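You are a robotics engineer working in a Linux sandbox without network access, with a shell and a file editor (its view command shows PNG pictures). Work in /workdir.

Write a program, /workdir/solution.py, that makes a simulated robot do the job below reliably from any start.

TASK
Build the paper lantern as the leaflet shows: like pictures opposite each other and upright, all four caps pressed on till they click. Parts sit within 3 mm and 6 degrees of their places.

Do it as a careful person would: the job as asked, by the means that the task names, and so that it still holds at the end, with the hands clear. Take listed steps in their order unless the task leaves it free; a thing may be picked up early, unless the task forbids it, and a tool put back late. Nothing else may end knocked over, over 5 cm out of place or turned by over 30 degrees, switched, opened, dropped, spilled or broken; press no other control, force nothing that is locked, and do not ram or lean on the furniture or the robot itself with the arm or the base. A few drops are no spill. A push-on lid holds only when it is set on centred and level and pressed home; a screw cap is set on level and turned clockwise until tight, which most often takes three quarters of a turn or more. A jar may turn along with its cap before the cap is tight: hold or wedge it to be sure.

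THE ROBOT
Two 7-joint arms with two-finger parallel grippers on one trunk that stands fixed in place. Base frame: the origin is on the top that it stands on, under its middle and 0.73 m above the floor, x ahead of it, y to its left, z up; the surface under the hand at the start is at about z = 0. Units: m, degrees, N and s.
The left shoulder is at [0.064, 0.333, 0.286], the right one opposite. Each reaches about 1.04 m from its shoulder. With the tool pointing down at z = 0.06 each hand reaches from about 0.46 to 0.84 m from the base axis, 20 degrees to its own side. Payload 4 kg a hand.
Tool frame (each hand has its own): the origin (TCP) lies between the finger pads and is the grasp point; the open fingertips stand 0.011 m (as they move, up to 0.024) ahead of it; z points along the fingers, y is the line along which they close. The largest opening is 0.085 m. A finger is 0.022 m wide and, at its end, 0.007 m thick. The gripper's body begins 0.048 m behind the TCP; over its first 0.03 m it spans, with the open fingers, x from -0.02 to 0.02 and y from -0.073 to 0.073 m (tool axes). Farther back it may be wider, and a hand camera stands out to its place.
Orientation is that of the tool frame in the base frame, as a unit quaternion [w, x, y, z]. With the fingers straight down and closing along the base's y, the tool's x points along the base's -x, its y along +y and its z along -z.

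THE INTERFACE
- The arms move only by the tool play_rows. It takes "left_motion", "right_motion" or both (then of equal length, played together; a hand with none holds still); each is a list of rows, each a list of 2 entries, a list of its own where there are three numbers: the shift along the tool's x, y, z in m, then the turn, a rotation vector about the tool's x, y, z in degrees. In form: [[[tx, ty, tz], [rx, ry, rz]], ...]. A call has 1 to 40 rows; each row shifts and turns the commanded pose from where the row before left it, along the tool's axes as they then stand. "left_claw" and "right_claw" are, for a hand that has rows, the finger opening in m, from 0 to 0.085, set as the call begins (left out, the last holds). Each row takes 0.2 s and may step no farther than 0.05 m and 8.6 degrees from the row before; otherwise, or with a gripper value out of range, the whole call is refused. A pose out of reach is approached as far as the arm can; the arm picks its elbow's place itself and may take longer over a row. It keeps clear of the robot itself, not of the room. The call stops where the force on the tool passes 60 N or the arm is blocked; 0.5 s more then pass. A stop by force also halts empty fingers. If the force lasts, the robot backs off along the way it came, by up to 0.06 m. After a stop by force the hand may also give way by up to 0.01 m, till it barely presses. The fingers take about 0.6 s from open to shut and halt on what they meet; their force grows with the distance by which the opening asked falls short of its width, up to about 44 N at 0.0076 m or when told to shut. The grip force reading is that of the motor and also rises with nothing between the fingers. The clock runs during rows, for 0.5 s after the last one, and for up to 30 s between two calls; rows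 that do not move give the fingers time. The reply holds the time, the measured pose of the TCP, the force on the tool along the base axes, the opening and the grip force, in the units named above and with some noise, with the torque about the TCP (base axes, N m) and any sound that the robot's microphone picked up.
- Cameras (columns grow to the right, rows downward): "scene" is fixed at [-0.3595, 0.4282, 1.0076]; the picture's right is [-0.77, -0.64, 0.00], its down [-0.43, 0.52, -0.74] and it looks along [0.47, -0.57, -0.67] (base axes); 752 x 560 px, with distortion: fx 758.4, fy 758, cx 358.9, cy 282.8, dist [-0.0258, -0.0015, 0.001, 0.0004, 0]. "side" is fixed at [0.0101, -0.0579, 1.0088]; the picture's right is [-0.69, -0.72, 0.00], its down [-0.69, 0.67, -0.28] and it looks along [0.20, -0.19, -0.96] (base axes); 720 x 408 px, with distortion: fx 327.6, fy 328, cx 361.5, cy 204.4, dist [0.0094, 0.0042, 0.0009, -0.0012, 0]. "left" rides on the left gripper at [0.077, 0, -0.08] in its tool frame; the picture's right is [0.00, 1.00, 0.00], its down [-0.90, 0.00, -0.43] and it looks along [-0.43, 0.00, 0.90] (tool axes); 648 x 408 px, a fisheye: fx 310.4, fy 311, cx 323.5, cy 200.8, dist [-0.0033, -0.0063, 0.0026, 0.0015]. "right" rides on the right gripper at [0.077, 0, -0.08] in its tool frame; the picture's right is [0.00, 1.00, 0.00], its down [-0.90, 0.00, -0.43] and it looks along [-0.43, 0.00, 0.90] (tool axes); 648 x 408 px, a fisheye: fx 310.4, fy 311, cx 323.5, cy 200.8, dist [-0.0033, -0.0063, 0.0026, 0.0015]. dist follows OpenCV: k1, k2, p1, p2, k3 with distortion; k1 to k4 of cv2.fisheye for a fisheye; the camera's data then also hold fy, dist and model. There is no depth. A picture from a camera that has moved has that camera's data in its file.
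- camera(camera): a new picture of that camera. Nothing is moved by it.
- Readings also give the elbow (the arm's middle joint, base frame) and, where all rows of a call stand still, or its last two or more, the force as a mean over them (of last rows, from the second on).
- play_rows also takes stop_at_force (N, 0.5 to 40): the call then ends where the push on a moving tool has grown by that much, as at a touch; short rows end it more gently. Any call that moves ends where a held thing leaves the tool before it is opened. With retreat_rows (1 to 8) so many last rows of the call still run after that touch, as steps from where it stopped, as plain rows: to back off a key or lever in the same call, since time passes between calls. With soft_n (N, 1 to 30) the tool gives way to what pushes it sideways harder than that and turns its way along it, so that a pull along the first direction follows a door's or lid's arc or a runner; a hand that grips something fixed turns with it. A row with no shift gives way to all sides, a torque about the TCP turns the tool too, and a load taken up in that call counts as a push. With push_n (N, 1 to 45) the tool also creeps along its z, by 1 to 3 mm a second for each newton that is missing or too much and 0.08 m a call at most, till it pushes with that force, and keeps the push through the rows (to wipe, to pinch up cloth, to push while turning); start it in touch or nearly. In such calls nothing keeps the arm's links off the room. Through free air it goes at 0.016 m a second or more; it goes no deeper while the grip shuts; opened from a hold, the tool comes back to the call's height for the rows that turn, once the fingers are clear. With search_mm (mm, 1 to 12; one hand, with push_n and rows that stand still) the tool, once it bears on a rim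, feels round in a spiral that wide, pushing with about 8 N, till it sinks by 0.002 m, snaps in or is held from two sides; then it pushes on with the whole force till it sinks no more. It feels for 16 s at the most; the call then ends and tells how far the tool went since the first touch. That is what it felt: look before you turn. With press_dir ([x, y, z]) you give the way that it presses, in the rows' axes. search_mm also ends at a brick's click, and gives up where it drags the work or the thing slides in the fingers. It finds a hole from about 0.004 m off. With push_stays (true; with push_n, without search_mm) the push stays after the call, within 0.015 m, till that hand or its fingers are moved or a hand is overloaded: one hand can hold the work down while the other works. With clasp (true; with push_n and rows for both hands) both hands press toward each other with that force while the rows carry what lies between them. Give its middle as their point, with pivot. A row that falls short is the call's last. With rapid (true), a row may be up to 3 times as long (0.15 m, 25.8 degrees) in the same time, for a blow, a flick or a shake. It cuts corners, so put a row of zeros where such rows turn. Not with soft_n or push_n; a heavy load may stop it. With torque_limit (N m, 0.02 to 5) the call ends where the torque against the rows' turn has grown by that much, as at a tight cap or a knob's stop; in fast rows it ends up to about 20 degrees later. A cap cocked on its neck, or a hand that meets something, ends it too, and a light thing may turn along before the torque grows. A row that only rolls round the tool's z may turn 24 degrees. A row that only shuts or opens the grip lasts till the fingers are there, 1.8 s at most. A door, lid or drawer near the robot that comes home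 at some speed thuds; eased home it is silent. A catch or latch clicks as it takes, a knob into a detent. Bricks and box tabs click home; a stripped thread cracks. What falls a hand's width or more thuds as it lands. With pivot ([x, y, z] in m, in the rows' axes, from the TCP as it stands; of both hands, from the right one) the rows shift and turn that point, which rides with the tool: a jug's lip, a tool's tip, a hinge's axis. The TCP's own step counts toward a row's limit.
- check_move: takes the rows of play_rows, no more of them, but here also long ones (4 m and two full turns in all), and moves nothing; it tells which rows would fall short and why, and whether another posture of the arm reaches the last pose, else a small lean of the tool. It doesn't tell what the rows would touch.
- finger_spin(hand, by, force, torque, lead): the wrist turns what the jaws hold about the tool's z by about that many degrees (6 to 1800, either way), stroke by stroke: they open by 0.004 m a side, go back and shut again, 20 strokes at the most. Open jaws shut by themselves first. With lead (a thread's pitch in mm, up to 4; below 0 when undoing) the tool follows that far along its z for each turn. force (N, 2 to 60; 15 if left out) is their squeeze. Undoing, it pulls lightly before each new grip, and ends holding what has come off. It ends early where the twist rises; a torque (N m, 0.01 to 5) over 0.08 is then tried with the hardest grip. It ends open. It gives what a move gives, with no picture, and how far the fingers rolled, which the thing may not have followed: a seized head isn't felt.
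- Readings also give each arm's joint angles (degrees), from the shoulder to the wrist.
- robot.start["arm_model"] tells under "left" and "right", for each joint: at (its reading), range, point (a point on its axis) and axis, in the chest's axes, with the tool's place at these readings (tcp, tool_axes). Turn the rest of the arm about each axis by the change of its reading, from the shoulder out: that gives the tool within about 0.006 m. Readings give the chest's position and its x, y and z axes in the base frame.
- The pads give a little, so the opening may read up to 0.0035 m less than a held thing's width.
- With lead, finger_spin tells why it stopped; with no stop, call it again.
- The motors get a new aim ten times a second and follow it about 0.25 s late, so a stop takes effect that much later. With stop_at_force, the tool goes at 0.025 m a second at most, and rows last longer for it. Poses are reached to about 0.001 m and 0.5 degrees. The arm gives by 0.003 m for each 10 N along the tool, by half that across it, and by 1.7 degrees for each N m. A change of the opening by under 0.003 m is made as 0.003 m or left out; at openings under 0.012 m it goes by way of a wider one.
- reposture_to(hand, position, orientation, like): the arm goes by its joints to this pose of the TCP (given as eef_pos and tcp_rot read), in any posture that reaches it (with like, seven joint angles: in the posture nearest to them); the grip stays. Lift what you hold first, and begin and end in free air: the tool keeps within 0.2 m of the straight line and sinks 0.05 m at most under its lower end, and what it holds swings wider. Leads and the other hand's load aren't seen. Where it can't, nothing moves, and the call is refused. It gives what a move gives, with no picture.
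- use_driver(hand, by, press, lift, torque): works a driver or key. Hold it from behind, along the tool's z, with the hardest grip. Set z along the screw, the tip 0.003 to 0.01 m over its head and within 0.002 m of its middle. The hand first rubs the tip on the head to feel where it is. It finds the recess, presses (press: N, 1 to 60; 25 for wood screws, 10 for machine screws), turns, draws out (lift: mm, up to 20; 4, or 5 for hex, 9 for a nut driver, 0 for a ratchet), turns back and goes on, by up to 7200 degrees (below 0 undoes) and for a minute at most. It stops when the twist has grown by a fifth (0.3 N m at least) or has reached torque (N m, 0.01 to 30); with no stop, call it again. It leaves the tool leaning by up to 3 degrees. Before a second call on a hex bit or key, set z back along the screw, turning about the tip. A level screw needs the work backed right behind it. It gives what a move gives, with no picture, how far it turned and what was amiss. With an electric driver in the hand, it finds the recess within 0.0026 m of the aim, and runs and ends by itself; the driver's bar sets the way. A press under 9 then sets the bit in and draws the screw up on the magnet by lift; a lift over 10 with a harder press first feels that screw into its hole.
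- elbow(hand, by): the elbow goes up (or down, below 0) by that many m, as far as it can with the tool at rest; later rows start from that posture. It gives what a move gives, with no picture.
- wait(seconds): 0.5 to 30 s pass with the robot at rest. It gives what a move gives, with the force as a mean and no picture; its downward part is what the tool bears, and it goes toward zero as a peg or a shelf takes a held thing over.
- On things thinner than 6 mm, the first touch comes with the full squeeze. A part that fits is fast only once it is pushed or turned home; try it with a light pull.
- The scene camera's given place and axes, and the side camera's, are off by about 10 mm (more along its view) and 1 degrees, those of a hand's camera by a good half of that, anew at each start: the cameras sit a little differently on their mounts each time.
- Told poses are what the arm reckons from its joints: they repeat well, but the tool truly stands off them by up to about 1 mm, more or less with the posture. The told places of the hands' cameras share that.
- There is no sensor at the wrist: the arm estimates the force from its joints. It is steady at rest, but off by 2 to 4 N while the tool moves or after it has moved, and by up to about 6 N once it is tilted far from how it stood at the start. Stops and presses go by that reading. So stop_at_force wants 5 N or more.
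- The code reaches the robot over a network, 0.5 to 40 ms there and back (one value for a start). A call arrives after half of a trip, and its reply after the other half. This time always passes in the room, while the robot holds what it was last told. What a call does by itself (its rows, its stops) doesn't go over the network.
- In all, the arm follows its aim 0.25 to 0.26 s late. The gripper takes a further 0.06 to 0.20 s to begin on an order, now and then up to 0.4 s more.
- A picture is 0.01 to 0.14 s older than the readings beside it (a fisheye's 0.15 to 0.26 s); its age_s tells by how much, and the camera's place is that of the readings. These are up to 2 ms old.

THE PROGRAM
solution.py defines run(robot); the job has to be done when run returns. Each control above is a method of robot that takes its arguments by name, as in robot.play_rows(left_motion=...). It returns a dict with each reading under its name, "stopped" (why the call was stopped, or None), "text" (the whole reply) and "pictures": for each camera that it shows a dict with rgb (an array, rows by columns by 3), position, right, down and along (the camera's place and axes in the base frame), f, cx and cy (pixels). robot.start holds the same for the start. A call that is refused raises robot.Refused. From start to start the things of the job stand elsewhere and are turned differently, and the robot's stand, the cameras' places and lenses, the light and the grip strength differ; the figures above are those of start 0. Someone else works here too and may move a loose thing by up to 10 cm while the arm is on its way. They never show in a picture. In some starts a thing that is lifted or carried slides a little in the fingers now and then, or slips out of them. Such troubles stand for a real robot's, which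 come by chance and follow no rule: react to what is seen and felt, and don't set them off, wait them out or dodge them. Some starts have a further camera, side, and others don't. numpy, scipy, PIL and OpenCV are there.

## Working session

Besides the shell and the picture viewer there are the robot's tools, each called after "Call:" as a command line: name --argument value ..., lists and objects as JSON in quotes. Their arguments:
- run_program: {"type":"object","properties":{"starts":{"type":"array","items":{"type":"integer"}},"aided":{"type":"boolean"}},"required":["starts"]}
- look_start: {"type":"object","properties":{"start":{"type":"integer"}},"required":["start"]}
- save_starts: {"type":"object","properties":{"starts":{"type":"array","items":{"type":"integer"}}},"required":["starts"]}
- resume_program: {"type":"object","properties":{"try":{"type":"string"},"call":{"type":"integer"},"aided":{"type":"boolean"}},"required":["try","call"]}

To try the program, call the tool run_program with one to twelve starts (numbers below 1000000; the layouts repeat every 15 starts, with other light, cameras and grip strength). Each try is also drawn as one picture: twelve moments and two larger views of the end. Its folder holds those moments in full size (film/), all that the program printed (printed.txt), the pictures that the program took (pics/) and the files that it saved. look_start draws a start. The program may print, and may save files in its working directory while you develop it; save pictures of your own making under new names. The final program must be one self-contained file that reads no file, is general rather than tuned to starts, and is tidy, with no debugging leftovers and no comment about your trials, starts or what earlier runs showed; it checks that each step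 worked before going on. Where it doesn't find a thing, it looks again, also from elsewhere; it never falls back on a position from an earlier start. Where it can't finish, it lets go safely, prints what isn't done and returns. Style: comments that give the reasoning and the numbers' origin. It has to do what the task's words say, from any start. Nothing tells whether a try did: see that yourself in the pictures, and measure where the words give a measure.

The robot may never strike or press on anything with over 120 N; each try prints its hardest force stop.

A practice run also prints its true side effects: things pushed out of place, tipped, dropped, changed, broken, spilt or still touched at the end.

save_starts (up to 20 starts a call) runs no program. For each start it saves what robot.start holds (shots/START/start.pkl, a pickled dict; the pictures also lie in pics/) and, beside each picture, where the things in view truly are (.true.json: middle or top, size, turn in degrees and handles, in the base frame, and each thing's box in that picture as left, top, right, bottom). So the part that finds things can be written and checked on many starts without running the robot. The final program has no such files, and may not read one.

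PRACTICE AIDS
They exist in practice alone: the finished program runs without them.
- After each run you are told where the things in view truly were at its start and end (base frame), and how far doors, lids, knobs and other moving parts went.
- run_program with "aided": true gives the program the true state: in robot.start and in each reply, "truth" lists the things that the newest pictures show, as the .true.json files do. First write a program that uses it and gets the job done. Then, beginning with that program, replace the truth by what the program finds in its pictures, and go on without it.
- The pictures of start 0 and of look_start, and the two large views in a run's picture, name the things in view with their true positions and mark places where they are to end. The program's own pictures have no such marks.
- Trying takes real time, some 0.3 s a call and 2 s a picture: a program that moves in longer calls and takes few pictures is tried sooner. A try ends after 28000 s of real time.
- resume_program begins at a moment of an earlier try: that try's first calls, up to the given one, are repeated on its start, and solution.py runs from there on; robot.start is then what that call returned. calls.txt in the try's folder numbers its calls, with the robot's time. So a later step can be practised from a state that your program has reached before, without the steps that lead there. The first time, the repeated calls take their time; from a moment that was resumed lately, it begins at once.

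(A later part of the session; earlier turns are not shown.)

View /workdir/runs/073_start3004/pics/1069_left.png

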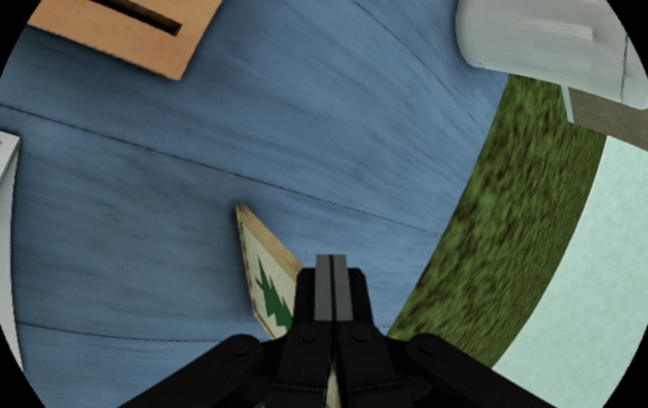

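```bash
cd /workdir && for f in dev/exp8.py dev/exp10.py dev/exp11.py dev/exp12.py dev/exp13.py; do echo "== $f"; cat $f | cut -c1-210 | grep -v "^$"; done
```

```text
== dev/exp8.py
def _run(robot):
    cell = restored(robot, '034_start0', 147); hand = cell.hands[1]
    cell.things = [t for t in cell.things if t.kind != 'panel' or t.host]
    rack = cell.all('panel rack')[0]
    def truth():
        T = robot.r.camera(camera='scene').get('truth')
        return [(x['centre'], x['yaw'], x['tilt']) for x in T if ('panel' in x['name'] and (x['centre'][1] > 0.08 or 'rack' in x['name']))]
    def show(what): print(what, place_of(hand.tool), 'lean %.0f' % lean_of(hand.tool), hand.reading('contact_force'), hand.reading('opening'), truth())
    op = 0.05
    def tool(sheet, half, gap): return sheet @ shift(-half - 0.011, 0, gap + fingertips(op)) @ DOWN
    def follow(poses, pace):
        hand.play(rows_through([hand.tool, *spaced([hand.tool, *poses], pace)]))
    def land(sheet, half):
        hand.go(tool(sheet, half + 0.008, 0.04), op); hand.settle(tool(sheet, half + 0.008, 0.012))
        hand.feel(tool(sheet, half + 0.008, -0.005), 8); show('touch')
        ground = hand.tool[2, 3] - fingertips(op)
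        print('ground', ground)
        return ground
    (c, yaw, _), = _truth('panel'); print(c, yaw, rack.place, yaw_of(rack.pose))
    sheet = on_table(c[0], c[1], 180 + wrap(yaw, 90))
    g = land(sheet, 0.052); hand.settle(tool(sheet, 0.06, g + 0.002))
    end = on_table(0.29, c[1], 180 + wrap(yaw_of(rack.pose), 90))
    follow([tool(sheet, 0.052, g + 0.002), tool(end, 0.052, g + 0.002)], 0.008); show('pushed')
    hand.straight(shift(0.005, 0, 0.05) @ hand.tool, 0.015)
    (c, yaw, _), = _truth('panel')
    sheet = on_table(c[0], c[1], -90 + wrap(yaw, 90))
    g = land(sheet, 0.065); hand.settle(tool(sheet, 0.073, g + 0.002))
    wall = rack.pose @ turn('z', 180) @ shift(-0.066, 0.02, 0)
    print('wall', place_of(wall), yaw_of(wall))
    def arc(theta, advance, short=0.0):
        p = carry(wall @ shift(advance) @ turn('y', theta), [(-0.13 + short, 0, 0.002)])[0]
        return shift(*p) @ turn('z', yaw_of(wall)) @ shift(-0.011, 0, g + fingertips(op)) @ DOWN
    follow([tool(sheet, 0.065, g + 0.002), arc(0, 0.003)], 0.008); show('at wall')
    last = hand.tool
    for lo, hi in ((0, 10), (10, 30), (30, 50), (50, 70), (70, 85), (85, 94)):
        poses = [arc(t, 0.003 + 0.0003 * min(t, 50), 0.0015 * np.clip((t - 40) / 20, 0, 1)) for t in np.arange(lo + 2, hi + 1, 2)]
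        hand.play(rows_through([last, *poses])); last = poses[-1]; show(hi)
    hand.straight(shift(z=0.03) @ hand.tool, 0.005); show('free')
    robot.wait(seconds=1); show('end')
== dev/exp10.py
OP = 0.04
TIP = np.array([(x, 0, fingertips(OP) - 0.0005) for x in (-0.011, 0.011)])
def at_edge(tilt, roll):
    turned = turn('y', -3) @ DOWN
    corners = carry(turned, TIP)
    return shift(-corners[:, 0].max(), 0, -corners[:, 2].min()) @ turned
def _run(robot):
    cell = restored(robot, '034_start0', 147); lifter, stop = cell.hands
    cell.things = [t for t in cell.things if t.kind != 'panel' or t.host]
    def truth():
        T = robot.r.camera(camera='scene').get('truth')
        return [(x['centre'], x['yaw'], x['tilt']) for x in T if ('panel' in x['name'] and x['centre'][1] > 0.08)]
    def show(what): print(what, *[(np.round(place_of(h.tool) * 1000, 1), h.reading('contact_force')) for h in cell.hands], truth())
    (c, yaw, _), = truth()
    sheet = on_table(c[0], c[1], -90 + wrap(yaw, 90)) @ shift(0.065)
    def pick(hand, frame, tilt):
        poses = [frame @ at_edge(tilt, r) for r in (90, 270)]
        return max(poses, key=lambda p: hand.arm.slack(hand.arm.solve(p)))
    S = pick(stop, sheet @ turn('z', 180) @ shift(-0.005), _TILT[0]); L = pick(lifter, sheet @ shift(-0.135), _TILT[1])
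    lifter.go(shift(0, 0.1, 0.15) @ L, OP)
    stop.reposture(stop.raised(40, stop.arm.solve(S)[6]))
    stop.travel(shift(z=0.04) @ S, OP); stop.settle(shift(z=0.012) @ S); stop.feel(shift(z=-0.008) @ S, 7); show('stop down')
    print(lifter.can_follow([shift(z=0.04) @ L, L]))
    lifter.straight(shift(z=0.04) @ L); lifter.settle(shift(z=0.012) @ L); lifter.feel(shift(z=-0.008) @ L, 7); show('lifter down')
    lifter.play([STILL] * 3); show('rest')
    ground = lifter.tool[2, 3] - L[2, 3] + 0.0003 * lifter.reading('contact_force')[2]; print('ground', ground)
    L = shift(z=ground + 0.0008) @ L; lifter.settle(L); show('raised')
    ahead = sheet[:3, 0]
    lifter.feel(shift(*0.025 * ahead) @ L, 8); lifter.play([STILL] * 3); show('touched')
    went = (place_of(lifter.tool) - place_of(L)) @ ahead; print('went', went)
    L = shift(*went * ahead) @ L
    pivot = shift(z=ground) @ sheet @ shift(went - 0.005)
    tip = pivot @ shift(-0.13, 0, 0.002)
    def arc(t, press=_PRESS):
        return pivot @ shift(0.003 * np.sin(np.radians(t))) @ turn('y', t) @ shift(-0.13 + press, 0, 0.002) @ turn('y', -t - _LEAN * np.sin(np.pi * (t / 90) ** 1.5)) @ inverse(tip) @ L
    last = lifter.tool
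    for ts in ([0], [3, 6, 9], range(12, 22, 3), *[[t, t + 3] for t in range(27, 67, 6)]):
        poses = [arc(t) for t in ts]
        lifter.play(rows_through([last, *poses]) + [STILL] * 2); last = poses[-1]; show((ts[-1], np.round(carry(inverse(pivot @ turn('y', ts[-1])) @ lifter.tool @ inverse(L), [place_of(tip)])[0] * 1000, 1), lif
    poses = [arc(t) for t in np.linspace(66, 90, 13)[1:]]
    away = [shift(*(0.1 * ahead + (0, 0, 0.05)) * s) @ stop.tool for s in np.linspace(0, 1, 13)]
    r = cell.call('play_rows', left_motion=rows_through([last, *poses]), right_motion=rows_through(away)); print(r['stopped']); show(90)
    lifter.straight(shift(z=0.03) @ lifter.tool, 0.004); show('free'); robot.wait(seconds=1); show('end')
== dev/exp11.py
def _run(robot):
    cell = restored(robot, '034_start0', 147); hand = cell.hands[0]
    at = shift(0.55, 0.36, 0)
    hand.go(at @ shift(z=0.08) @ DOWN, 0)
    for op, axis, leans in ((0, 'x', (0, 10, 20, 30, 45, -10, -20, -30, -45)), (0, 'y', (0, 10, 20, 35, -10, -20, -35))):
        for lean in leans:
            tool = at @ turn(axis, lean) @ DOWN
            tips = np.array([(x, y, fingertips(op)) for x in (-0.011, 0.011) for y in (-0.0065, 0.0065)])
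            tool = shift(z=-carry(tool, tips)[:, 2].min()) @ tool
            hand.straight(shift(z=0.03) @ hand.tool); hand.straight(shift(z=0.03) @ tool); hand.settle(shift(z=0.004) @ tool)
            out, last = [], hand.tool
            for k in range(1, 9):
                aim = shift(z=0.004 - 0.0012 * k) @ tool
                hand.play(rows_through([last, aim]) + [STILL] * 2); last = aim
                out.append((round((hand.tool[2, 3] - tool[2, 3]) * 1000, 1), hand.reading('contact_force')[2]))
                if out[-1][1] > 6: break
            print(axis, lean, out[-4:])
    hand.straight(shift(z=0.03) @ hand.tool)
== dev/exp12.py
def _run(robot):
    cell = restored(robot, '034_start0', 147); lifter, stop = cell.hands
    cell.things = [t for t in cell.things if t.kind != 'panel' or t.host]
    def truth():
        T = robot.r.camera(camera='scene').get('truth')
        return [(x['centre'], x['yaw'], x['tilt']) for x in T if ('panel' in x['name'] and x['centre'][1] > 0.08)]
    def show(what): print(what, *[(np.round(place_of(h.tool) * 1000, 1), h.reading('contact_force')) for h in cell.hands], lifter.reading('opening'), truth())
    (c, yaw, _), = truth()
    G = on_table(c[0], c[1], -90 + wrap(yaw, 90)) @ shift(0.065)
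    g = _GAP
    def L(theta, alpha, side=_SIDE, gamma=_GAMMA, out=0.0, up=0.0027):
        corner = -0.011 * np.sign(gamma)
        tip = place_of(G @ turn('y', theta) @ shift(-0.13 - out, 0, up))
        R = G @ turn('y', -alpha) @ turn('z', 90 * side) @ DOWN @ turn('y', gamma); R[:3, 3] = tip
        return R @ shift(-corner, -side * g / 2, -fingertips(g))
    S = G @ shift(0.004) @ turn('y', -2) @ turn('z', 180) @ DOWN @ turn('x', _SLEAN) @ shift(0.011, -0.005 * np.sign(_SLEAN), -fingertips(0))
    print('slack', lifter.arm.slack(lifter.arm.solve(np.array([L(0, 8), L(60, 20), L(96, -30)]))), stop.arm.slack(stop.arm.solve(S)))
    first = L(0, 8, out=0.006)
    lifter.go(shift(0, 0.1, 0.15) @ first, g)
    stop.reposture(stop.raised(40, stop.arm.solve(S)[6]))
    stop.travel(shift(z=0.04) @ S, 0); stop.settle(shift(z=0.005) @ S); stop.creep(shift(z=-0.006) @ S, 3); show('stop down')
    print(lifter.can_follow([shift(z=0.04) @ first, first]))
    lifter.straight(shift(z=0.04) @ first); lifter.settle(shift(z=0.003) @ first); lifter.creep(shift(z=-0.008) @ first, 3); show('lifter down')
    print('sunk', lifter.tool[2, 3] - first[2, 3])
    first = shift(z=lifter.tool[2, 3] - first[2, 3] + 0.0015) @ first
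    lifter.settle(first); show('raised')
    ahead = G[:3, 0]
    lifter.play([STILL] * 12, push_n=_PUSH, press_dir=(ahead @ lifter.tool[:3, :3]).tolist()); lifter.play([STILL] * 3); show('touched')
    off = place_of(lifter.tool) - place_of(L(0, 8)); print('off', off * 1000)
    G = shift(*off) @ G
    alpha = lambda t: np.interp(t, (0, 30, 66, 96), (8, _BACK, _BACK, -_FORE))
    def arc(t0, t1):
        ts = np.linspace(t0, t1, int((t1 - t0) / (1.5 if t0 < 60 else 0.7)) + 1)
        strut = (G @ turn('y', (t0 + t1) / 2))[:3, 0] @ L((t0 + t1) / 2, alpha((t0 + t1) / 2))[:3, :3]
        lifter.play(rows_through([L(t, alpha(t)) for t in ts]), push_n=_PUSH, press_dir=strut.tolist())
        show((t1, np.round(carry(inverse(G @ turn('y', t1)) @ lifter.tool @ inverse(L(t1, alpha(t1))) @ G @ turn('y', t1), [(-0.13, 0, 0.0027)])[0] * 1000, 1)))
    for t0 in range(0, 66, 11): arc(t0, t0 + 11)
    stop.straight(shift(*(0.02 * ahead + (0, 0, 0.005))) @ stop.tool, 0.005); stop.straight(shift(*(0.05 * ahead + (0, 0, 0.1))) @ stop.tool); stop.straight(shift(*(0.15 * ahead + (0, 0, 0.15))) @ stop.tool); s
    for t0 in range(66, 96, 10): arc(t0, t0 + 10)
    for n in range(4):
        lifter.play(rows_through([lifter.tool, shift(z=0.002) @ lifter.tool]) + [STILL] * 2); show('up')
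    lifter.straight(lifter.tool @ shift(0, -_SIDE * -0.0, 0.018), 0.004); show('in')
    lifter.steady_look()
== dev/exp13.py
def _run(robot):
    cell = restored(robot, '034_start0', 147); hand = cell.hands[0]
    cell.things = [t for t in cell.things if t.kind != 'panel' or t.host]
    def truth():
        T = robot.r.camera(camera='scene').get('truth')
        return [(x['centre'], x['yaw'], x['tilt']) for x in T if ('panel' in x['name'] and x['centre'][1] > 0.08)]
    def show(what): print(what, np.round(place_of(hand.tool) * 1000, 1), hand.reading('contact_force'), hand.reading('opening'), hand.reading('grasp_force'), truth())
    for g, lean, ask in ((0.06, 0, 0.056), (0.03, 0, 0.0), (0.05, 25, 0.045), (0.05, -25, 0.045)):
        (c, yaw, _), = truth()
        G = on_table(c[0], c[1], -90 + wrap(yaw, 90)) @ shift(0.065)
        corner = G @ shift(-0.13, 0.052) @ turn('z', -45)       # x points into the panel
        tool = corner @ shift(g / 2, 0, 0.0005) @ turn('y', lean) @ shift(-0.011 if lean >= 0 else -0.011) @ turn('z', 180) @ DOWN @ shift(z=-fingertips(g))
        tool = shift(z=max(0, 0.0005 - carry(tool, [(x, 0, fingertips(g)) for x in (-0.011, 0.011)])[:, 2].min())) @ tool
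        hand.go(shift(z=0.05) @ tool, g + 0.008); hand.settle(shift(z=0.004) @ tool); hand.creep(shift(z=-0.008) @ tool, 3); show('down')
        hand.settle(shift(z=0.0025) @ hand.tool); show('up a bit')
        hand.play([STILL] * 4, ask); show('shut')
        hand.play([STILL] * 4); show('later')
        hand.straight(shift(z=0.02) @ hand.tool, 0.005); show('lifted')
        hand.play([STILL] * 10); show('later')
        hand.set_fingers(0.08); hand.straight(shift(z=0.05) @ hand.tool)
```

```bash
cd /workdir && for d in runs/03[5-9]* runs/04[0-7]* runs/049* runs/05[0-2]* runs/05[4-6]* runs/05[89]* runs/06[01]*; do echo "$d $(date -r $d/printed.txt +%H:%M) $(wc -l < $d/printed.txt) $(grep -c . $d/solution.py)"; done | awk '{print}' | head -60
```

```text
runs/035_start0 08:38 46 2086
runs/036_start0 08:39 33 2082
runs/037_start0 08:41 31 2082
runs/038_start0 08:43 33 2082
runs/039_start2008 08:58 160 2042
runs/039_start2009 08:59 176 2042
runs/039_start2010 08:59 175 2042
runs/039_start2011 08:59 176 2042
runs/039_start2012 08:59 415 2042
runs/039_start2013 09:00 430 2042
runs/039_start2018 09:03 431 2042
runs/039_start2020 09:00 166 2042
runs/040_start0 09:10 35 2098
runs/041_start0 09:11 34 2098
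runs/042_start0 09:13 27 2084
runs/043_start0 09:14 41 2084
runs/044_start0 09:17 43 2103
runs/045_start0 09:19 51 2103
runs/046_start0 09:22 34 2077
runs/047_start0 09:23 43 2103
runs/049_start1008 10:07 177 2043
runs/049_start1009 10:08 189 2043
runs/049_start1014 10:08 169 2043
runs/050_start1009 10:40 24 3
runs/051_start1009 10:43 3 5
runs/052_start1009 10:44 5 5
runs/054_start0 11:17 45 2128
runs/055_start0 11:20 41 2128
runs/056_start0 11:22 41 2128
runs/058_start0 12:14 43 2104
runs/059_start0 12:19 32 2123
runs/060_start0 12:21 40 2126
runs/061_start0 12:23 41 2135
```

```bash
cd /workdir && cat src/40_plans.py; cat dev/plan_clasps.py
```

```text
# -------------------------------------------------------------------------------- choosing a grip

class Handling:
    """How one kind of part is held and put in."""

    def __init__(self, width, spots, others, yaws, standoff, sag, push, twins, rests):
        self.width = width          # between the pads
        self.spots = spots          # where the middle of the pads' last 22 mm may lie
        self.others = others        # more such spots, best first, for a part that has strayed
        self.yaws = yaws            # directions in which the fingers may close on it
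        self.standoff = standoff    # the hand looks from so far behind the grip, clear of the part
        self.sag = sag              # so far it can slide down in the fingers and still be held
        self.hover = sag + 0.010    # it is lifted so far over what held it, and waits so far over its seat
        self.push = push            # the force that tells that it goes no farther into its seat
        self.twins = [turn('z', yaw) for yaw in twins]      # turns that leave it the same
        self.rests = rests          # attitudes in which it may be set down on the table


def on_axis(*heights):
    return [shift(z=height) for height in heights]


def on_bars(*offsets):
    return [turn('z', yaw) @ shift(x, 0.061, 0.006) for x in offsets for yaw in QUARTERS]


ROUND = range(0, 360, 30)
STANDING, LYING = np.eye(4), turn('x', 90)
DROPPED = shift(z=0.009)    # leaning fingers may reach below a cap, which is then let go from up to this high
HANDLING = {
    'candle': Handling(0.040, on_axis(0.034), on_axis(0.044, 0.022), ROUND,
                       0.075, 0.018, 8, ROUND, [STANDING, LYING]),
    'post': Handling(0.020, on_axis(0.123), on_axis(0.085, 0.105, 0.065, 0.136, 0.045, 0.026), QUARTERS,
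                     0.080, 0.028, 12, [0], [LYING]),
    'panel': Handling(0.005, [shift(x, 0, 0.110) for x in (0, -0.015, 0.015)],
                      [shift(x, 0, z) for z in (0.114, 0.08) for x in (-0.036, 0.036)], (0, 180),
                      0.075, 0.028, 12, (0, 180), []),
    'crown': Handling(0.030, on_bars(0, -0.012, 0.012), on_bars(-0.026, 0.026), (0, 180),
                      0.075, 0.008, 12, QUARTERS, [STANDING]),
    'cap': Handling(0.022, on_axis(0.008), [], ROUND, 0.055, 0.008, 8, ROUND, [DROPPED, DROPPED @ LYING]),
}
STEEPEST = 70       # a hand that leans more sees too little of the seat, and its wrist comes near the table


def twins_of(part):
    """Turns that leave a part the same; a round one may have any yaw."""
    return turn('z', np.arange(0, 360, 2)) if part.solids[0].round else HANDLING[part.kind].twins


def opening_for(thing):
    """A part that has fallen often lies close to something, so the fingers go down closer to it."""
    return HANDLING[thing.kind].width + (0.009 if thing.strayed else 0.022)


def grips(thing):
    """Tool poses in the thing's frame that grip it as it lies, and how awkward each is.

    The hand may lean about the line that the fingers close along; that keeps the pads flat on the
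    part and brings places near the arm's foot or far from it within reach.
    """
    handling, found, costs = HANDLING[thing.kind], [], []
    pad = fingertips(handling.width) - 0.011
    corners = [(x, y, pad + 0.011) for x in (-0.011, 0.011) for y in (-handling.width / 2, handling.width / 2)]
    spots, yaws = [(spot, 0, 0) for spot in handling.spots], handling.yaws
    if thing.strayed:       # it may lie in a tight place, so it gets more choice
        spots += [(spot, 0, 10 + 3 * rank) for rank, spot in enumerate(handling.others)]
        if thing.solids[0].round:
            spots, yaws = spots + [(handling.spots[0], aside, 15) for aside in (-0.005, 0.005)], range(0, 360, 10)
    rest = shift(z=-thing.lowest) @ thing.pose if thing.kind == 'cap' else thing.laid_flat(thing.pose)
    for (spot, aside, cost), yaw, lean in itertools.product(spots, yaws, range(-180, 180, 15)):
        tool = rest @ spot @ turn('z', yaw) @ DOWN @ turn('y', lean) @ shift(aside, 0, -pad)
        rise = max(0, 0.002 - carry(tool, corners)[:, 2].min())         # fingertips stay off what it rests on
        grip = inverse(rest) @ shift(z=rise) @ tool
        tool = thing.pose @ grip
        if lean_of(tool) < STEEPEST and abs(tool[2, 1]) < 0.85 and rise < 0.0125:
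            found.append(grip)
            costs.append(cost + lean_of(tool) + 600 * abs((inverse(spot) @ shift())[0, 3]))
    return np.array(found).reshape(-1, 4, 4), np.array(costs)


def held_balls(thing, grip):
    """A held thing, also as it would hang had it slid, as balls of no size in the tool frame.

    grip is the tool's pose in the thing's frame.
    """
    skin = thing.skin()
    points = carry(inverse(grip), np.vstack([skin, skin[skin[:, 2] < 0.015] - (0, 0, HANDLING[thing.kind].sag)]))
    return np.c_[points, np.zeros(len(points))]


def way_in(tool, handling, rise):
    """The straight moves at a grip or a release: backed off, there, and risen with the part."""
    return np.stack([tool @ shift(z=-handling.standoff), tool @ shift(z=-handling.standoff / 2), tool,
                     shift(z=rise / 2) @ tool, shift(z=rise) @ tool], -3)


def lift_height(thing):
    """How far a thing has to go straight up to come free of what it stands in."""
    return HANDLING[thing.kind].hover + (0.01 if thing.seat is None else thing.seat.entry)


class Move:
    """One way to bring a thing to a seat: grip is the tool's pose in the thing's frame, twin the
    turn by which the thing ends up in its seat."""

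    def __init__(self, hand, thing, grip, seat, twin, cost):
        self.hand, self.thing, self.grip, self.seat, self.twin, self.cost = hand, thing, grip, seat, twin, cost

    @property
    def goal(self):
        return self.seat.pose @ self.twin

    @property
    def landing(self):
        """Where the thing comes to rest when it is let go."""
        return self.goal if self.seat.host else self.thing.laid_flat(self.goal)

    def path(self):
        """The free path of the tool from over the thing to over its seat, or None."""
        room, handling = self.hand.room([self.thing], planning=True), HANDLING[self.thing.kind]
        ends = [shift(z=lift_height(self.thing)) @ self.thing.pose,
                shift(z=self.seat.entry + handling.hover) @ self.goal]
        balls = np.vstack([hand_balls(handling.width), held_balls(self.thing, self.grip)])
        return room.route(*room.arm.solve(np.array(ends) @ self.grip), balls, self.thing)


def usable_grips(hand, room, thing):
    """The grips that a hand can take, their costs and their joint angles. room must not hold the thing."""
    handling = HANDLING[thing.kind]
    if hand.held is thing:
        return hand.grip[None], np.zeros(1), room.arm.solve(way_in(hand.tool[None], handling, 0)[:, 2:])
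    balls = hand_balls(opening_for(thing))
    held, costs = grips(thing)
    picks = way_in(thing.pose @ held, handling, lift_height(thing))
    itself = gaps_to([thing], carry(picks[:, :3], balls[:, :3]), balls[:, 3]).min((1, 2)) > 0.001
    good = itself & room.allows(picks, balls, 0.001).all(1)
    return held[good], costs[good], room.arm.solve(picks[good])


def moves_to(hand, room, thing, usable, seat):
    """The moves by which one hand may bring a thing to a seat, best first.

    Both ends are tested here, the path between them is not.
    """
    handling, arm = HANDLING[thing.kind], room.arm
    held, costs, picks = usable
    tools = (seat.pose @ np.array(handling.twins))[:, None] @ held
    ends = way_in(tools, handling, seat.entry + handling.hover)
    q = arm.solve(ends)
    slack = np.minimum(arm.slack(q).min(-1), arm.slack(picks).min(-1)) * (lean_of(tools) < STEEPEST)
    travel = np.abs(q[..., -1, :] - picks[:, -1]) @ (0.03, 0, 0, 0, 0.05, 0, 0.04)
    costs = costs + lean_of(tools) + travel + 1.5 * np.maximum(0, 12 - slack)
    order = [np.unravel_index(i, costs.shape) for i in np.argsort(costs, axis=None) if slack.flat[i] > 0]
    balls = hand_balls(handling.width + 0.014)
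    for first in range(0, len(order), 20):
        batch = order[first:first + 20]
        for at, clear in zip(batch, room.allows(np.array([ends[at] for at in batch]), balls, 0.001).all(1)):
            if clear and not hand.avoids(tools[at]) and not hand.avoids(thing.pose @ held[at[1]]):
                yield Move(hand, thing, held[at[1]], seat, handling.twins[at[0]], costs[at])


def offers_for(hands, thing, seats):
    """For each seat, the moves by which any hand may bring a thing there, best first."""
    able = [hand for hand in hands if hand.held is thing] or hands
    rooms = [hand.room([thing], planning=True) for hand in able]
    usable = [usable_grips(hand, room, thing) for hand, room in zip(able, rooms)]
    for seat in seats:
        moves = [moves_to(hand, room, thing, held, seat) for hand, room, held in zip(able, rooms, usable)]
        yield heapq.merge(*moves, key=lambda move: move.cost)


def roundabout(legs):
    """How much longer a path is than one straight up and straight across."""
    places = place_of(np.vstack(legs))
    across = places[-1] - places[0]
    return length(np.diff(places, axis=0)).sum() - length(across[:2]) - abs(across[2])


def best_move(hands, things, seats, patience=12):
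    """The move to make next, when any of the things may go to any of the seats; or None.

    All things are paired with seats at once, so that the last ones are still within one arm's
    reach. The hardest pair goes first, while there is most room round the seats. A long way round
    counts against a move, as a part is at risk for as long as it is carried.
    """
    offers = {(row, column): moves for row, thing in enumerate(things)
              for column, moves in enumerate(offers_for(hands, thing, seats))}
    pools, free = {pair: list(itertools.islice(moves, 1)) for pair, moves in offers.items()}, []
    for _ in range(patience):
        best = {pair: min(pool, key=lambda move: move.cost) for pair, pool in pools.items() if pool}
        costs = np.full((len(things), len(seats)), 1000.0)
        for pair, move in best.items():
            costs[pair] = move.cost
        pairs = [pair for pair in zip(*linear_sum_assignment(costs ** 2)) if pair in best]
        if not pairs:
            break
        pair = max(pairs, key=lambda pair: costs[pair])
        move = best[pair]
        if move in free:
            return move
        if (legs := move.path()) is None:
            pools[pair].remove(move)
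        else:
            free.append(move)
            move.cost += 200 * max(0, roundabout(legs) - 0.1)
        pools[pair] += itertools.islice(offers[pair], 1)
    return min(free, key=lambda move: move.cost, default=None)


def pushes_for(hands, thing, table):
    """The pushes over the table that would bring a thing to where it can be gripped, best first."""
    rooms, body, found = [hand.room([thing], planning=True) for hand in hands], carry(thing.pose, thing.core()), []
    least = min(0, gaps_to(rooms[0].things, body, 0, table=False).min()) - 0.002      # it may slide along a wall
    for heading, distance in itertools.product(range(0, 360, 15), (0.04, 0.08)):
        push = distance * turn('z', heading)[:3, 0]
        there = Thing(thing.kind, shift(*push) @ thing.pose)
        swept = body + np.linspace(0, push, 6)[:, None]
        inside = table.solids[0].half - np.abs(carry(inverse(table.pose), [there.middle])[0])
        if inside[:2].min() > 0.04 and gaps_to(rooms[0].things, swept, 0, table=False).min() > least:
            choice = sum(len(usable_grips(hand, room, there)[0]) for hand, room in zip(hands, rooms))
            found += [(np.log1p(choice) - 15 * distance, push)] * (choice > 0)
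    return [push for _, push in sorted(found, key=lambda entry: -entry[0])]


def ways_to_push(hand, thing, push):
    """Stacks of tool poses in which the shut fingertips come down behind a thing, push it and rise; best first."""
    ahead, balls, body = unit(push), hand_balls(0), carry(thing.pose, thing.skin(0.008))
    leans, bearings, rolls = np.array([(lean, bearing, roll) for lean in (0, 15, 30, 45, 60)
                                       for bearing in (ROUND if lean else [0]) for roll in ROUND]).T
    tools = turn('z', bearings) @ turn('y', leans) @ turn('z', rolls) @ DOWN @ shift(z=-fingertips(0))
    centres, radii = carry(tools, balls[:, :3]), balls[:, 3]
    lift = thing.lowest + 0.003 - (centres[..., 2] - radii).min(1)
    touching = centres[..., 2] - radii + lift[:, None] < body[:, 2].max()
    back = np.where(touching, centres @ ahead + radii, -1).max(1) - ((body - thing.middle) @ ahead).min() + 0.005
    tools[:, :3, 3] += thing.middle * (1, 1, 0) - back[:, None] * ahead + lift[:, None] * (0, 0, 1)
    stops = np.array([shift(*(share * (push + 0.005 * ahead) + (0, 0, up))) for share, up in
                      ((0, 0.05), (0, 0), (0.33, 0), (0.67, 0), (1, 0), (1, 0.05))])
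    ways = (stops @ tools[:, None])[np.argsort(leans - 30 * np.abs(tools[:, :3, 1] @ ahead))]      # flat side ahead
    return ways[hand.room([thing], planning=True).allows(ways, balls, 0.001).all(1)]
import sys; sys.path.insert(0,'dev')
from cases import *
def real():
    for run in ('024_start3','026_start61','032_start2000','032_start2001'):
        S=load(run); ns=list(S); c=cell_at(S[ns[-1]]); l=laid_out(int(run.split('start')[1])%15); c.table,c.border=l.table,l.border
        for h in c.hands: h.held=None
        yield run,c,[p for p in c.all('panel') if p.strayed][0]
for name,c,p in itertools.chain(real(),cases()):
    t0=time.time(); b=Builder(c); seats=[s for s in c.base.seats['panel'] if all(length(t.place-place_of(s.pose))>0.01 for t in c.things)][:2]
    s='t%.0f z%.0f'%(np.degrees(np.arccos(min(1,abs(p.pose[2,1])))),p.middle[2]*1e3); out=[]
    for k in clasps(c,p):
        l=1 if b.leads_on(k,seats,1) else 2 if b.leads_on(k,seats,2) else 0
        out.append((k.span,round(k.hang,3),k.first.tolist(),k.ready.tolist(),k.twisted.tolist(),int(k.sense*k.range),round(length((place_of(k.standing)-p.middle)[:2]),2),l))
        if l: break
    print(name,s,p.middle,len(out),out[-1:],'%.1fs'%(time.time()-t0),flush=True)
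```

```bash
cd /workdir && cat src/60_cell.py
```

```text
# ------------------------------------------------------------------------------- knowing the table

def modelled(kind, pose=np.eye(4)):
    """A thing at a pose; a rack comes with its four parts."""
    thing = Thing(kind, pose)
    return [thing] + [Thing(part, seat.pose, seat) for part, seats in thing.seats.items() for seat in seats
                      if kind != 'base']


def border_of(table, leaflet):
    """The space beyond the table's edges, up to the height of a railing. A hand may overhang an edge by 0.05 m.

    The edge that the leaflet faces is open, as that is where its reader would stand.
    """
    reach, front = table.solids[0].half[:2] + 0.05, yaw_of(leaflet.pose) - 90 - yaw_of(table.pose)
    return Thing('border', table.pose, solids=[block((1, 3, 0.2), (reach[n % 2] + 0.5, 0, 0), 'table', turn('z', yaw))
                                               for n, yaw in enumerate(QUARTERS) if abs(wrap(yaw - front)) > 45])


def stands_in(part, seat):
    """Whether a part sits right in a seat, judged at its middle."""
    middle = shift(*place_of(part.solids[0].frame) * (0, 0, 1))
    offs = np.array([step_between(home @ middle, part.pose @ middle) for home in seat.pose @ twins_of(part)])
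    return (np.abs(np.c_[offs[:, :3], np.degrees(offs[:, 3:])]) < LEEWAYS.get(part.kind, LEEWAY)).all(1).any()


def groove_signs(views, post, things):
    """For the post's faces toward +x, +y, -x and -y: how much darker the middle is, and how well seen."""
    sums, weights = np.zeros(4), np.zeros(4)
    heights = np.linspace(0.06, SHOULDER - 0.006, 14)
    for view, (number, yaw) in itertools.product(views, enumerate(QUARTERS)):
        face = post.pose @ turn('z', yaw)
        toward = carry(inverse(face), [view.eye])[0]
        facing = toward[0] / np.hypot(*toward[:2])
        points = carry(face, [(0.01, y, z) for z in heights for y in (-0.0066, 0, 0.0066)])
        seen = view.sees(points, things).reshape(-1, 3).all(1)
        if facing > 0.4 and toward[0] > 0.035 and seen.sum() > 2:
            light = np.log(sample(view.image, view.pixels(points).reshape(-1, 3, 2)).mean(-1)[seen])
            weight = facing ** 2 * seen.sum() * toward[0] / length(toward - (0, 0, 0.1)) ** 2
            sums[number] += weight * np.median(light[:, ::2].min(1) - light[:, 1])
            weights[number] += weight
    return sums / np.maximum(weights, 1e-9), weights


def picture_on(views, panel, things):
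    """Which picture a panel shows, or None if too little is in sight; and how many points say that it is upright.

    A toadstool's red is a half disc over the panel's middle, a fir's green a triangle; both faces show the same.
    """
    x, z = np.meshgrid(np.linspace(-0.036, 0.036, 13), np.linspace(0.023, PANEL_HEIGHT - 0.023, 15))
    drawn = {'toadstool': (z > 0.063) & (np.hypot(x / 0.032, (z - 0.063) / 0.038) < 1),
             'fir': (z > 0.034) & (np.abs(x) < 0.36 * (0.106 - z))}
    shown = {name: np.zeros(x.shape) for name in drawn}
    for view in views:
        toward = unit(carry(inverse(panel.pose), [view.eye])[0] - (0, 0, 0.07))
        points = carry(panel.pose, np.c_[x.ravel(), np.full(x.size, 0.0025 * np.sign(toward[1])), z.ravel()])
        seen = view.sees(points, things).reshape(x.shape) * (abs(toward[1]) > 0.15)
        for name in drawn:
            shown[name] += seen * sample(view.colour(name), view.pixels(points).reshape(*x.shape, 2))
    best = max(shown, key=lambda name: shown[name].sum())
    if shown[best].sum() < max(6, 0.8 * np.sum([*shown.values()])):
        return None, 0
    return best, shown[best][drawn[best]].sum() - shown[best][drawn[best][::-1]].sum()


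class Cell:
    """The robot and what it knows of the table."""

    def __init__(self, robot):
        self.robot, self.readings = robot, robot.start
        self.hands = [Hand(self, side) for side in ('left', 'right')]
        self.things = []
        self.lost = []          # groups of things that are not where they were
        self.fences = {}        # round lost hosts, which are in the way still
        self.doubted = None     # a place that has to be looked at before going on
        self.table = None
        self.border = []        # round the table: what stands beyond it is not known
        self.spots = []         # places of the table that were seen bare
        self.clicks = 0         # how many have been heard

    def call(self, control, **arguments):
        try:
            self.readings = getattr(self.robot, control)(**arguments)
        except self.robot.Refused as refusal:
            raise OutOfReach(f'{control} was refused: {refusal}') from None
        self.clicks += any(line.startswith('heard') and ('snap' in line or 'click' in line)
                           for line in self.readings['text'].splitlines())
        return self.readings

    def all(self, kind):
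        return [thing for thing in self.things if thing.kind == kind]

    def the(self, kind):
        """The only thing of a kind, even while it is lost."""
        return next(thing for thing in itertools.chain(self.things, *self.lost) if thing.kind == kind)

    @property
    def base(self):
        return self.the('base')

    def family(self, host):
        """A thing and the parts that stand in it."""
        return [host] + [thing for thing in self.things if thing.host is host]

    def lose(self, thing):
        """Takes a thing, with what stands in it, out of the model until it is found again."""
        group, thing.seat, thing.strayed = self.family(thing), None, True
        self.things = [other for other in self.things if other not in group]
        self.lost.append(group)
        if thing.seats:         # it may have been moved by 0.1 m
            top = max(carry(member.pose, member.skin())[:, 2].max() for member in group)
            drum = lathe([(thing.radius + 0.1, 0), (thing.radius + 0.1, top)], (0, 0, 0), 'table')
            self.fences[thing] = Thing('fence', thing.pose, solids=[drum])

    def seat_of(self, part):
        """The seat that a part stands in; where it stands askew, one that only tells how far to lift it."""
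        for seat in (seat for host in self.things for seat in host.seats.get(part.kind, ())):
            x, y, z = part.place - place_of(seat.pose)
            if np.hypot(x, y) < 0.015 and stands_in(part, seat):
                return seat
            if np.hypot(x, y) < 0.008 and -0.005 < z < seat.entry and part.pose[2, 2] > 0.9:
                return Seat(seat.host, inverse(seat.host.pose) @ part.pose, seat.entry)
        return None

    def take_seat(self, part):
        """Notes what a part stands in. A seat in the lantern has so little play that it gives the pose."""
        part.seat = self.seat_of(part)
        if part.seat in self.base.seats.get(part.kind, ()):
            part.pose = min(part.seat.pose @ twins_of(part), key=lambda pose: apart(pose, part.pose)[1])

    def has_room(self, thing):
        """Whether a thing can be where it is thought to be: in a seat, or for the most part outside of all others."""
        inside = [solid.holds(carry(inverse(other.pose) @ thing.pose, thing.core()))
                  for other, solid in pieces_of(self.things) if other is not thing]
        return not inside or np.any(inside, 0).mean() < 0.2 or self.seat_of(thing) is not None

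    def stands_out(self, views, group):
        """Whether a find has room and an outline of its own; else it may be a piece of something of its colour."""
        things = [thing for thing in self.things if thing not in group] + group
        return self.has_room(group[0]) and sum(len(outline(view, group, things)[0]) for view in views) > 4 * FEW

    def spare_seats(self, part):
        """Where a part can be set down outside the lantern: in its rack, or on the table."""
        others, handling = [thing for thing in self.things if thing is not part], HANDLING[part.kind]
        for rack in self.all(part.kind + ' rack'):
            for seat in rack.seats[part.kind]:
                if all(length(thing.place - place_of(seat.pose)) > 0.01 for thing in self.things):
                    yield from (Seat(rack, seat.local @ turn('z', yaw), seat.entry)
                                for yaw in (QUARTERS if part.kind == 'post' else [0]))
        for rest in handling.rests:
            rest = max(rest @ turn('z', QUARTERS), key=lambda pose: pose[2, :3] @ part.pose[2, :3])
            rest = shift(z=rest[2, 3]) @ part.laid_flat(rest)
            rest[:2, 3] -= carry(rest, part.core()).mean(0)[:2]
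            skin, taken = carry(rest, part.skin(0.03)), []
            for spot in self.spots:
                if len(taken) < 8 and all(length(spot - other) > 0.1 for other in taken):
                    poses = [on_table(*spot, yaw) for yaw in (range(0, 360, 45) if rest[2, 2] < 0.5 else [0])]
                    poses = [pose for pose in poses if gaps_to(others, carry(pose, skin), 0, table=False).min() > 0.03]
                    taken += [spot] * bool(poses)
                    yield from (Seat(None, pose @ rest, 0.004) for pose in poses)

    def look_round(self, place, distance, bearings, slant=40):
        """Pictures of a place from several sides, by the free hand that has it best within reach."""
        hands = sorted(self.hands, key=lambda hand: abs(length((place - hand.arm.foot)[:2]) - 0.42)
                       + (hand.held is not None))
        views = (next(filter(None, (hand.view_of(place, distance, slant, bearing) for hand in hands)), None)
                 for bearing in bearings)
        return list(filter(None, views))

    # ------------------------------------------------------------------------------ first look

    def sweep(self, radius, swings):
        """Overhead pictures round the foot of each arm; the long side of a picture lies outward."""
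        views = []
        for hand in self.hands:
            for swing in swings:
                try:
                    hand.go(shift(*hand.arm.foot) @ turn('z', swing * hand.outward) @ shift(radius, 0, 0.43)
                            @ turn('z', 90) @ DOWN @ turn('y', 20), FULLY_OPEN if hand.held is None else None)
                except OutOfReach:
                    continue
                views.append(hand.steady_look())
        return [view for view in views if view.useful]

    def search(self, kind, count, views, rough=False):
        """Adds up to count things of a kind to the model: the likeliest whose outlines are there.

        In a rough search the cameras are too far off for outlines, so colour alone counts.
        """
        found, cell = [], 0.012 if kind == 'leaflet' or rough else 0.006 if kind in PERIODS else 0.004
        for pose, score in Map(views, self.things, (0.3, 0), 0.9, cell).candidates(modelled(kind), 2 * count + 1):
            group = modelled(kind, pose)
            if rough:
                found.append((score * filling(views, group, self.things + group)[0], group))
            elif score > 0.5:
                agrees = best_fit(views, group, self.things + group, [(pose, FLAT, 10)])
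                if kind == 'leaflet':       # it covers the same ground either way round
                    ways = [(way, FLAT, 10) for way in group[0].pose @ turn('z', (0, 180))]
                    agrees = best_fit(views, group, self.things + group, ways, bonus=0)
                if agrees > (0.25 if kind == 'leaflet' else 0.4) and self.stands_out(views, group):
                    found.append((score ** 2 * agrees, group))
        for _, group in sorted(found, key=lambda entry: -entry[0]):
            if count and all(length(group[0].place - thing.place) > 0.018 for thing in self.all(kind)):
                self.things += group
                count -= 1

    def large_things(self):
        return [Guess(self.family(thing)) for thing in self.things if thing.kind in PERIODS]

    def level_cameras(self, views):
        """A first calibration: the pictures of the large things have to agree with each other."""
        for kind in PERIODS:
            self.search(kind, 1, views, rough=True)
        for reach in (24, 12):
            fit(views, self.large_things(), self.things, reach, self.hands)
        self.things = []

    def survey(self):
        """Finds everything. Large things come first: they calibrate the cameras for the small ones."""
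        for hand in self.hands:
            hand.rise()
        for hand in sorted(self.hands, key=lambda hand: -hand.tool[1, 3] * hand.outward):
            hand.park()
        views = []
        for sweep in SWEEPS:
            views += self.sweep(*sweep)
            if self.hands[0].doubt > 0.005:
                self.things = []
                self.level_cameras(views)
            for kind in PERIODS:
                if not self.all(kind):
                    self.search(kind, 1, views)
            if self.all('base'):
                if self.hands[0].doubt > 0.005:
                    self.calibrate(views)
                for kind in KIT:
                    if len(self.all(kind)) < KIT[kind]:
                        self.search(kind, KIT[kind] - len(self.all(kind)), views)
            missing = [kind for kind, count in KIT.items() if len(self.all(kind)) < count]
            if not missing:
                self.table = Map(views, self.things, (0.3, 0), 1.1, 0.01).table()
                self.border = [border_of(self.table, self.the('leaflet'))]
                self.spots = Map(views, [], (0.4, 0), 0.6, 0.02).bare_spots()
                return
        raise Stuck('not found: ' + ', '.join(missing))

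    def calibrate(self, overview):
        """Finds how the cameras really sit on the hands.

        Rolling the wrist swings a mount's error round while the things stay put, which tells the
        two apart; two distances tell a shift of the camera from a tilt.
        """
        fit(overview, self.large_things(), self.things, 10, self.hands)
        flat = [Guess([thing]) for thing in self.all('base') + self.all('crown')]
        for hand in self.hands[::-1]:
            target = self.base.place + (0, 0, BASE_TOP)
            views = [hand.view_of(target, distance, roll=roll) for distance, roll in
                     ((0.27, 130), (0.13, 135), (0.13, 45), (0.13, -45), (0.13, -135), (0.27, -50))]
            overview += filter(None, views)
            for reach in (12, 5):
                fit([view for view in overview if view.hand is hand], flat, self.things, reach, [hand])
            hand.doubt = 0.003
        fit(overview, self.large_things(), self.things, 8)

    def inspect(self, kind):
        """Looks at a rack from its sides until all of its parts are known."""
        rack, views = self.the(kind + ' rack'), []
        for side in (45, 225, 135, 315, 0, 180) if kind == 'post' else (90, 270, 60, 240, 120, 300):
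            views += self.look_round(rack.place + (0, 0, 0.11), 0.14, [yaw_of(rack.pose) + side], 45)
            if not self.verify(views, rack):
                self.review(rack.place)
                views = []
            if len(views) > 1:
                fit(views, [Guess([rack])] + [Guess([part], PLAY[kind], part.pose) for part in self.all(kind)],
                    self.things)
                unread = [part for part in self.all(kind) if not self.read(views, part)]
                pictures = [part.picture for part in self.all(kind) if part not in unread]
                if kind == 'panel' and len(unread) == 1 and len(set(pictures)) == 2:
                    unread.pop().picture = min(pictures, key=pictures.count)        # there are two of each
                if not unread:
                    return
        raise Stuck(f'could not tell the {kind}s apart')

    def read(self, views, part):
        """Reads which way round a post stands, or what a panel shows and which way up. Tells whether that is sure."""
        if part.kind == 'post':
            signs, weights = groove_signs(views, part, self.things)
            votes = np.clip(signs / GROOVE_DARK - 1, -1, 1) * weights / (weights + 5)
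            scores = votes + np.roll(votes, -1)
            certain = np.diff(np.sort(scores))[-1] > 0.5
            part.pose = part.pose @ turn('z', 90 * scores.argmax() * certain)
            return certain
        if part.kind == 'panel':
            picture, upright = picture_on(views, part, self.things)
            part.picture = picture or part.picture
            if part.strayed and upright < 0:
                part.pose = part.pose @ shift(z=PANEL_HEIGHT) @ turn('y', 180)
            return abs(upright) > 6 if part.strayed else picture is not None
        return True

    # ----------------------------------------------------------------------------- second looks

    def verify(self, views, thing):
        """Corrects a thing by pictures, and tells whether it is still there; if not, it is lost.

        What the pictures show too little of is left as it is. A dark part on the dark crown or base
        has little outline to agree with.
        """
        group, before = self.family(thing), thing.pose
        if filling(views, group, self.things)[1] < SPECK:
            return True
        if thing.host is None:
            there = best_fit(views, group, self.things, [(before, STEADY, 5), (before, FLAT, 12)]) > 0.4
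        else:
            ways = self.ways_home(thing, before) if thing.host is self.base else [(before, PLAY[thing.kind], 4)]
            score = best_fit(views, group, self.things, ways + [(before, ASKEW, 10)], before, bonus=0.2)
            there = score > (0.5 if thing.tone == 'pale' else 0.3)
            if thing.kind == 'post' and not thing.built_in:
                self.read(views, thing)
            self.take_seat(thing)
        if not there:
            self.lose(thing)
        return there

    def review(self, place):
        """Looks again at the loose things round a place, and finds those that are lost.

        What has fallen is sought first, as it may cover things that are still in their places.
        What is built in counts as loose until panels hold the posts and hide the candle.
        """
        views = self.look_round(place * (1, 1, 0) + (0, 0, 0.05), 0.22, (180, 60, 300))
        walled = any(panel.built_in for panel in self.all('panel'))
        loose = [thing for thing in self.things if (thing.kind in HANDLING or thing.seats)
                 and not (thing.built_in and walled) and all(thing is not hand.held for hand in self.hands)
                 and length((thing.place - place)[:2]) < 0.25]
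        self.find_lost(views, [])
        for thing in sorted(loose, key=lambda thing: thing.host is not None):
            if thing in self.things:
                self.verify(views, thing)
        self.find_lost(views, SWEEPS)
        if self.lost:
            raise Stuck(f'a {self.lost[0][0].kind} is nowhere to be seen')
        self.doubted = None

    def find_lost(self, views, sweeps):
        for group in sorted(self.lost, key=lambda group: -group[0].radius):
            if self.find(group, views, sweeps):
                self.lost.remove(group)
                self.fences.pop(group[0], None)

    def find(self, group, views, sweeps):
        """Looks for a lost thing, round its last place and then in sweeps all over; tells whether it was found.

        Only when a clear find cannot be had will a poorer one do.
        """
        thing, last = group[0], group[0].pose
        for sweep, least in zip((None, *sweeps), (0.6, 0.6, 0.52, 0.45)):
            views = views + self.sweep(*sweep) if sweep else views
            masked = [other for other in self.things
                      if other.tone == thing.tone or other.kind == 'leaflet' or thing.seats]
            area = Map(views, masked, *(((0.3, 0), 0.9, 0.006) if sweep else (place_of(last), 0.3, 0.004)), self.table)
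            if thing.seats:
                move_group(group, on_table(0, 0, yaw_of(last) - PERIODS[thing.kind] / 2))
                poses = [pose @ thing.pose for pose, _ in area.candidates(group, 3)]
            else:
                poses = [pose for pose, _, _ in self.ways_home(thing, last)]
                poses += area.landings(thing, self.things, 0.06 if sweep else 0.22)
                if thing.kind == 'cap' and not sweep:
                    poses.append(self.on_crown(views, thing))
            self.things += group
            found = False
            try:
                tried = [(self.try_at(views, group, pose), thing.pose) for pose in poses]
                for score, pose in sorted(tried, key=lambda pair: -pair[0]):
                    move_group(group, pose)
                    if found := score > 0.25 and self.has_room(thing) and self.confirm(group, least):
                        return True
            finally:
                if not found:
                    self.things = [other for other in self.things if other not in group]
                    move_group(group, last)
        return False

    def ways_home(self, part, pose):
        """Ways to fit a part had it dropped from a pose straight into a free seat."""
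        return [(min(seat.pose @ turn('z', QUARTERS), key=lambda home: apart(home, pose)[1]),
                 SNUG if host is self.base else PLAY[part.kind], 4)
                for host in self.things for seat in host.seats.get(part.kind, ())
                if length((seat.pose - pose)[:2, 3]) < 0.015
                and all(other.seat is not seat for other in self.things if other is not part)]

    def on_crown(self, views, cap):
        """The likeliest pose of a cap had it fallen onto the crown, where its colour does not give it away."""
        poses = self.the('crown').pose @ on_bars(*np.arange(-0.06, 0.06, 0.01)) @ shift(z=CROWN_THICK / 2)
        ways = [(pose, FLAT, 6) for pose in poses
                if all(length(place_of(pose) - other.place) > 0.025 for other in self.all('cap'))]
        best_fit(views, [cap], self.things + [cap], ways, bonus=0)
        return cap.pose

    def try_at(self, views, group, pose):
        """Fits a thing near a pose, in each attitude that it could be mistaken in, and gives its agreement.

        It lies flat on the table or, a cap, on the crown. Any other pose has to agree better: a little
        if a known thing props it or it rocks on its dome, much if not.
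        """
        thing, others, results = group[0], [other for other in self.things if other not in group], []
        middle = shift(*place_of(thing.solids[0].frame))
        about = shift(*place_of(pose @ middle)) if thing.kind == 'cap' else pose @ middle
        if thing.kind in ('crown', 'panel') and pose[2, 2] < 0:     # either way up, these have the same outline
            about = about @ turn('y', 180)
        ground = (CROWN_SEAT + CROWN_THICK) * (thing.kind == 'cap' and pose[2, 3] > CROWN_SEAT)
        for start in about @ np.array(ATTITUDES.get(thing.kind, [np.eye(4)])) @ inverse(middle):
            flat = shift(z=ground) @ thing.laid_flat(start)
            results.append((best_fit(views, group, self.things, [(flat, FLAT, 12)]), thing.pose))
            if not thing.seats and results[-1][0] < 0.8:
                score = best_fit(views, group, self.things, [(start, FREE, 12)])
                propped = gaps_to(others, carry(thing.pose, thing.skin(0.008)), 0, table=False).min() < 0.004
                rocks = thing.kind == 'cap' and thing.pose[2, 2] < -0.25 and thing.lowest < ground + 0.002
                if thing.lowest > -0.002:
                    results.append((score - (0.05 if propped or rocks else 0.2), thing.pose))
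        score, pose = max(results, key=lambda result: result[0])
        if ways := self.ways_home(thing, pose):
            seated = best_fit(views, group, self.things, ways, pose)
            if seated > score - 0.15:       # a seat draws in what falls close to it
                return seated
        move_group(group, pose)
        return score

    def confirm(self, group, least):
        """Takes close pictures of a thing that seems to be found, and tells whether it is that thing."""
        thing = group[0]
        across = np.degrees(np.arctan2(thing.pose[1, 2], thing.pose[0, 2])) + 90
        distance = 0.28 if thing.seats else 0.11 if thing.kind == 'cap' else 0.15
        views = self.look_round(thing.middle, distance, across + np.array(QUARTERS))
        if self.try_at(views, group, thing.pose) < least or not self.stands_out(views, group):
            return False
        for bearing in (45, 225, 135, 315):
            if not self.read(views, thing):
                views += self.look_round(thing.middle, 0.12, [across + bearing], 55)
        self.take_seat(thing)
        return True


END_FOR_END = [np.eye(4), turn('x', 180)]
ATTITUDES = {'post': END_FOR_END, 'candle': END_FOR_END,        # a cap is nearly a ball to the cameras
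             'cap': END_FOR_END + [turn('z', yaw + tilt) @ turn('x', tilt)
                                   for tilt, step in ((90, 45), (118, 45), (150, 90)) for yaw in range(0, 360, step)]}
KIT = {'leaflet': 1, 'panel rack': 1, 'post rack': 1, 'base': 1, 'crown': 1, 'candle': 1, 'cap': 4}
SWEEPS = [(0.36, (-62, -20, 25, 70)), (0.5, (-40, 0, 45, 90)), (0.27, (-70, -35, 5, 50, 110))]     # radius, swings
SNUG = (0.0007, 0.0007, 0.0003, 0.5, 0.5, 0.7)      # the play of a part in the lantern
ASKEW = (0.002, 0.002, 0.006, 3, 3, 3)      # a part that did not go home
# How far a part may seem to be off in its seat. A cap stands 2 mm proud until it is pressed. A panel's
# foot lies in shade, which blurs its height and its lean; between two posts it can only be in their grooves.
LEEWAY = (0.003, 0.003, 0.003, 5, 5, 5)
LEEWAYS = {'cap': (0.003, 0.003, 0.006, 5, 5, 5), 'panel': (0.004, 0.004, 0.008, 10, 5, 5)}
GROOVE_DARK = 0.4       # about half of what a groove is darker than the wood beside it, as a logarithm
PLAY = {'post': (0.001, 0.001, 0, 0.7, 0.7, 2), 'panel': (0.002, 0.001, 0, 2, 0, 0.7)}      # in their racks
```

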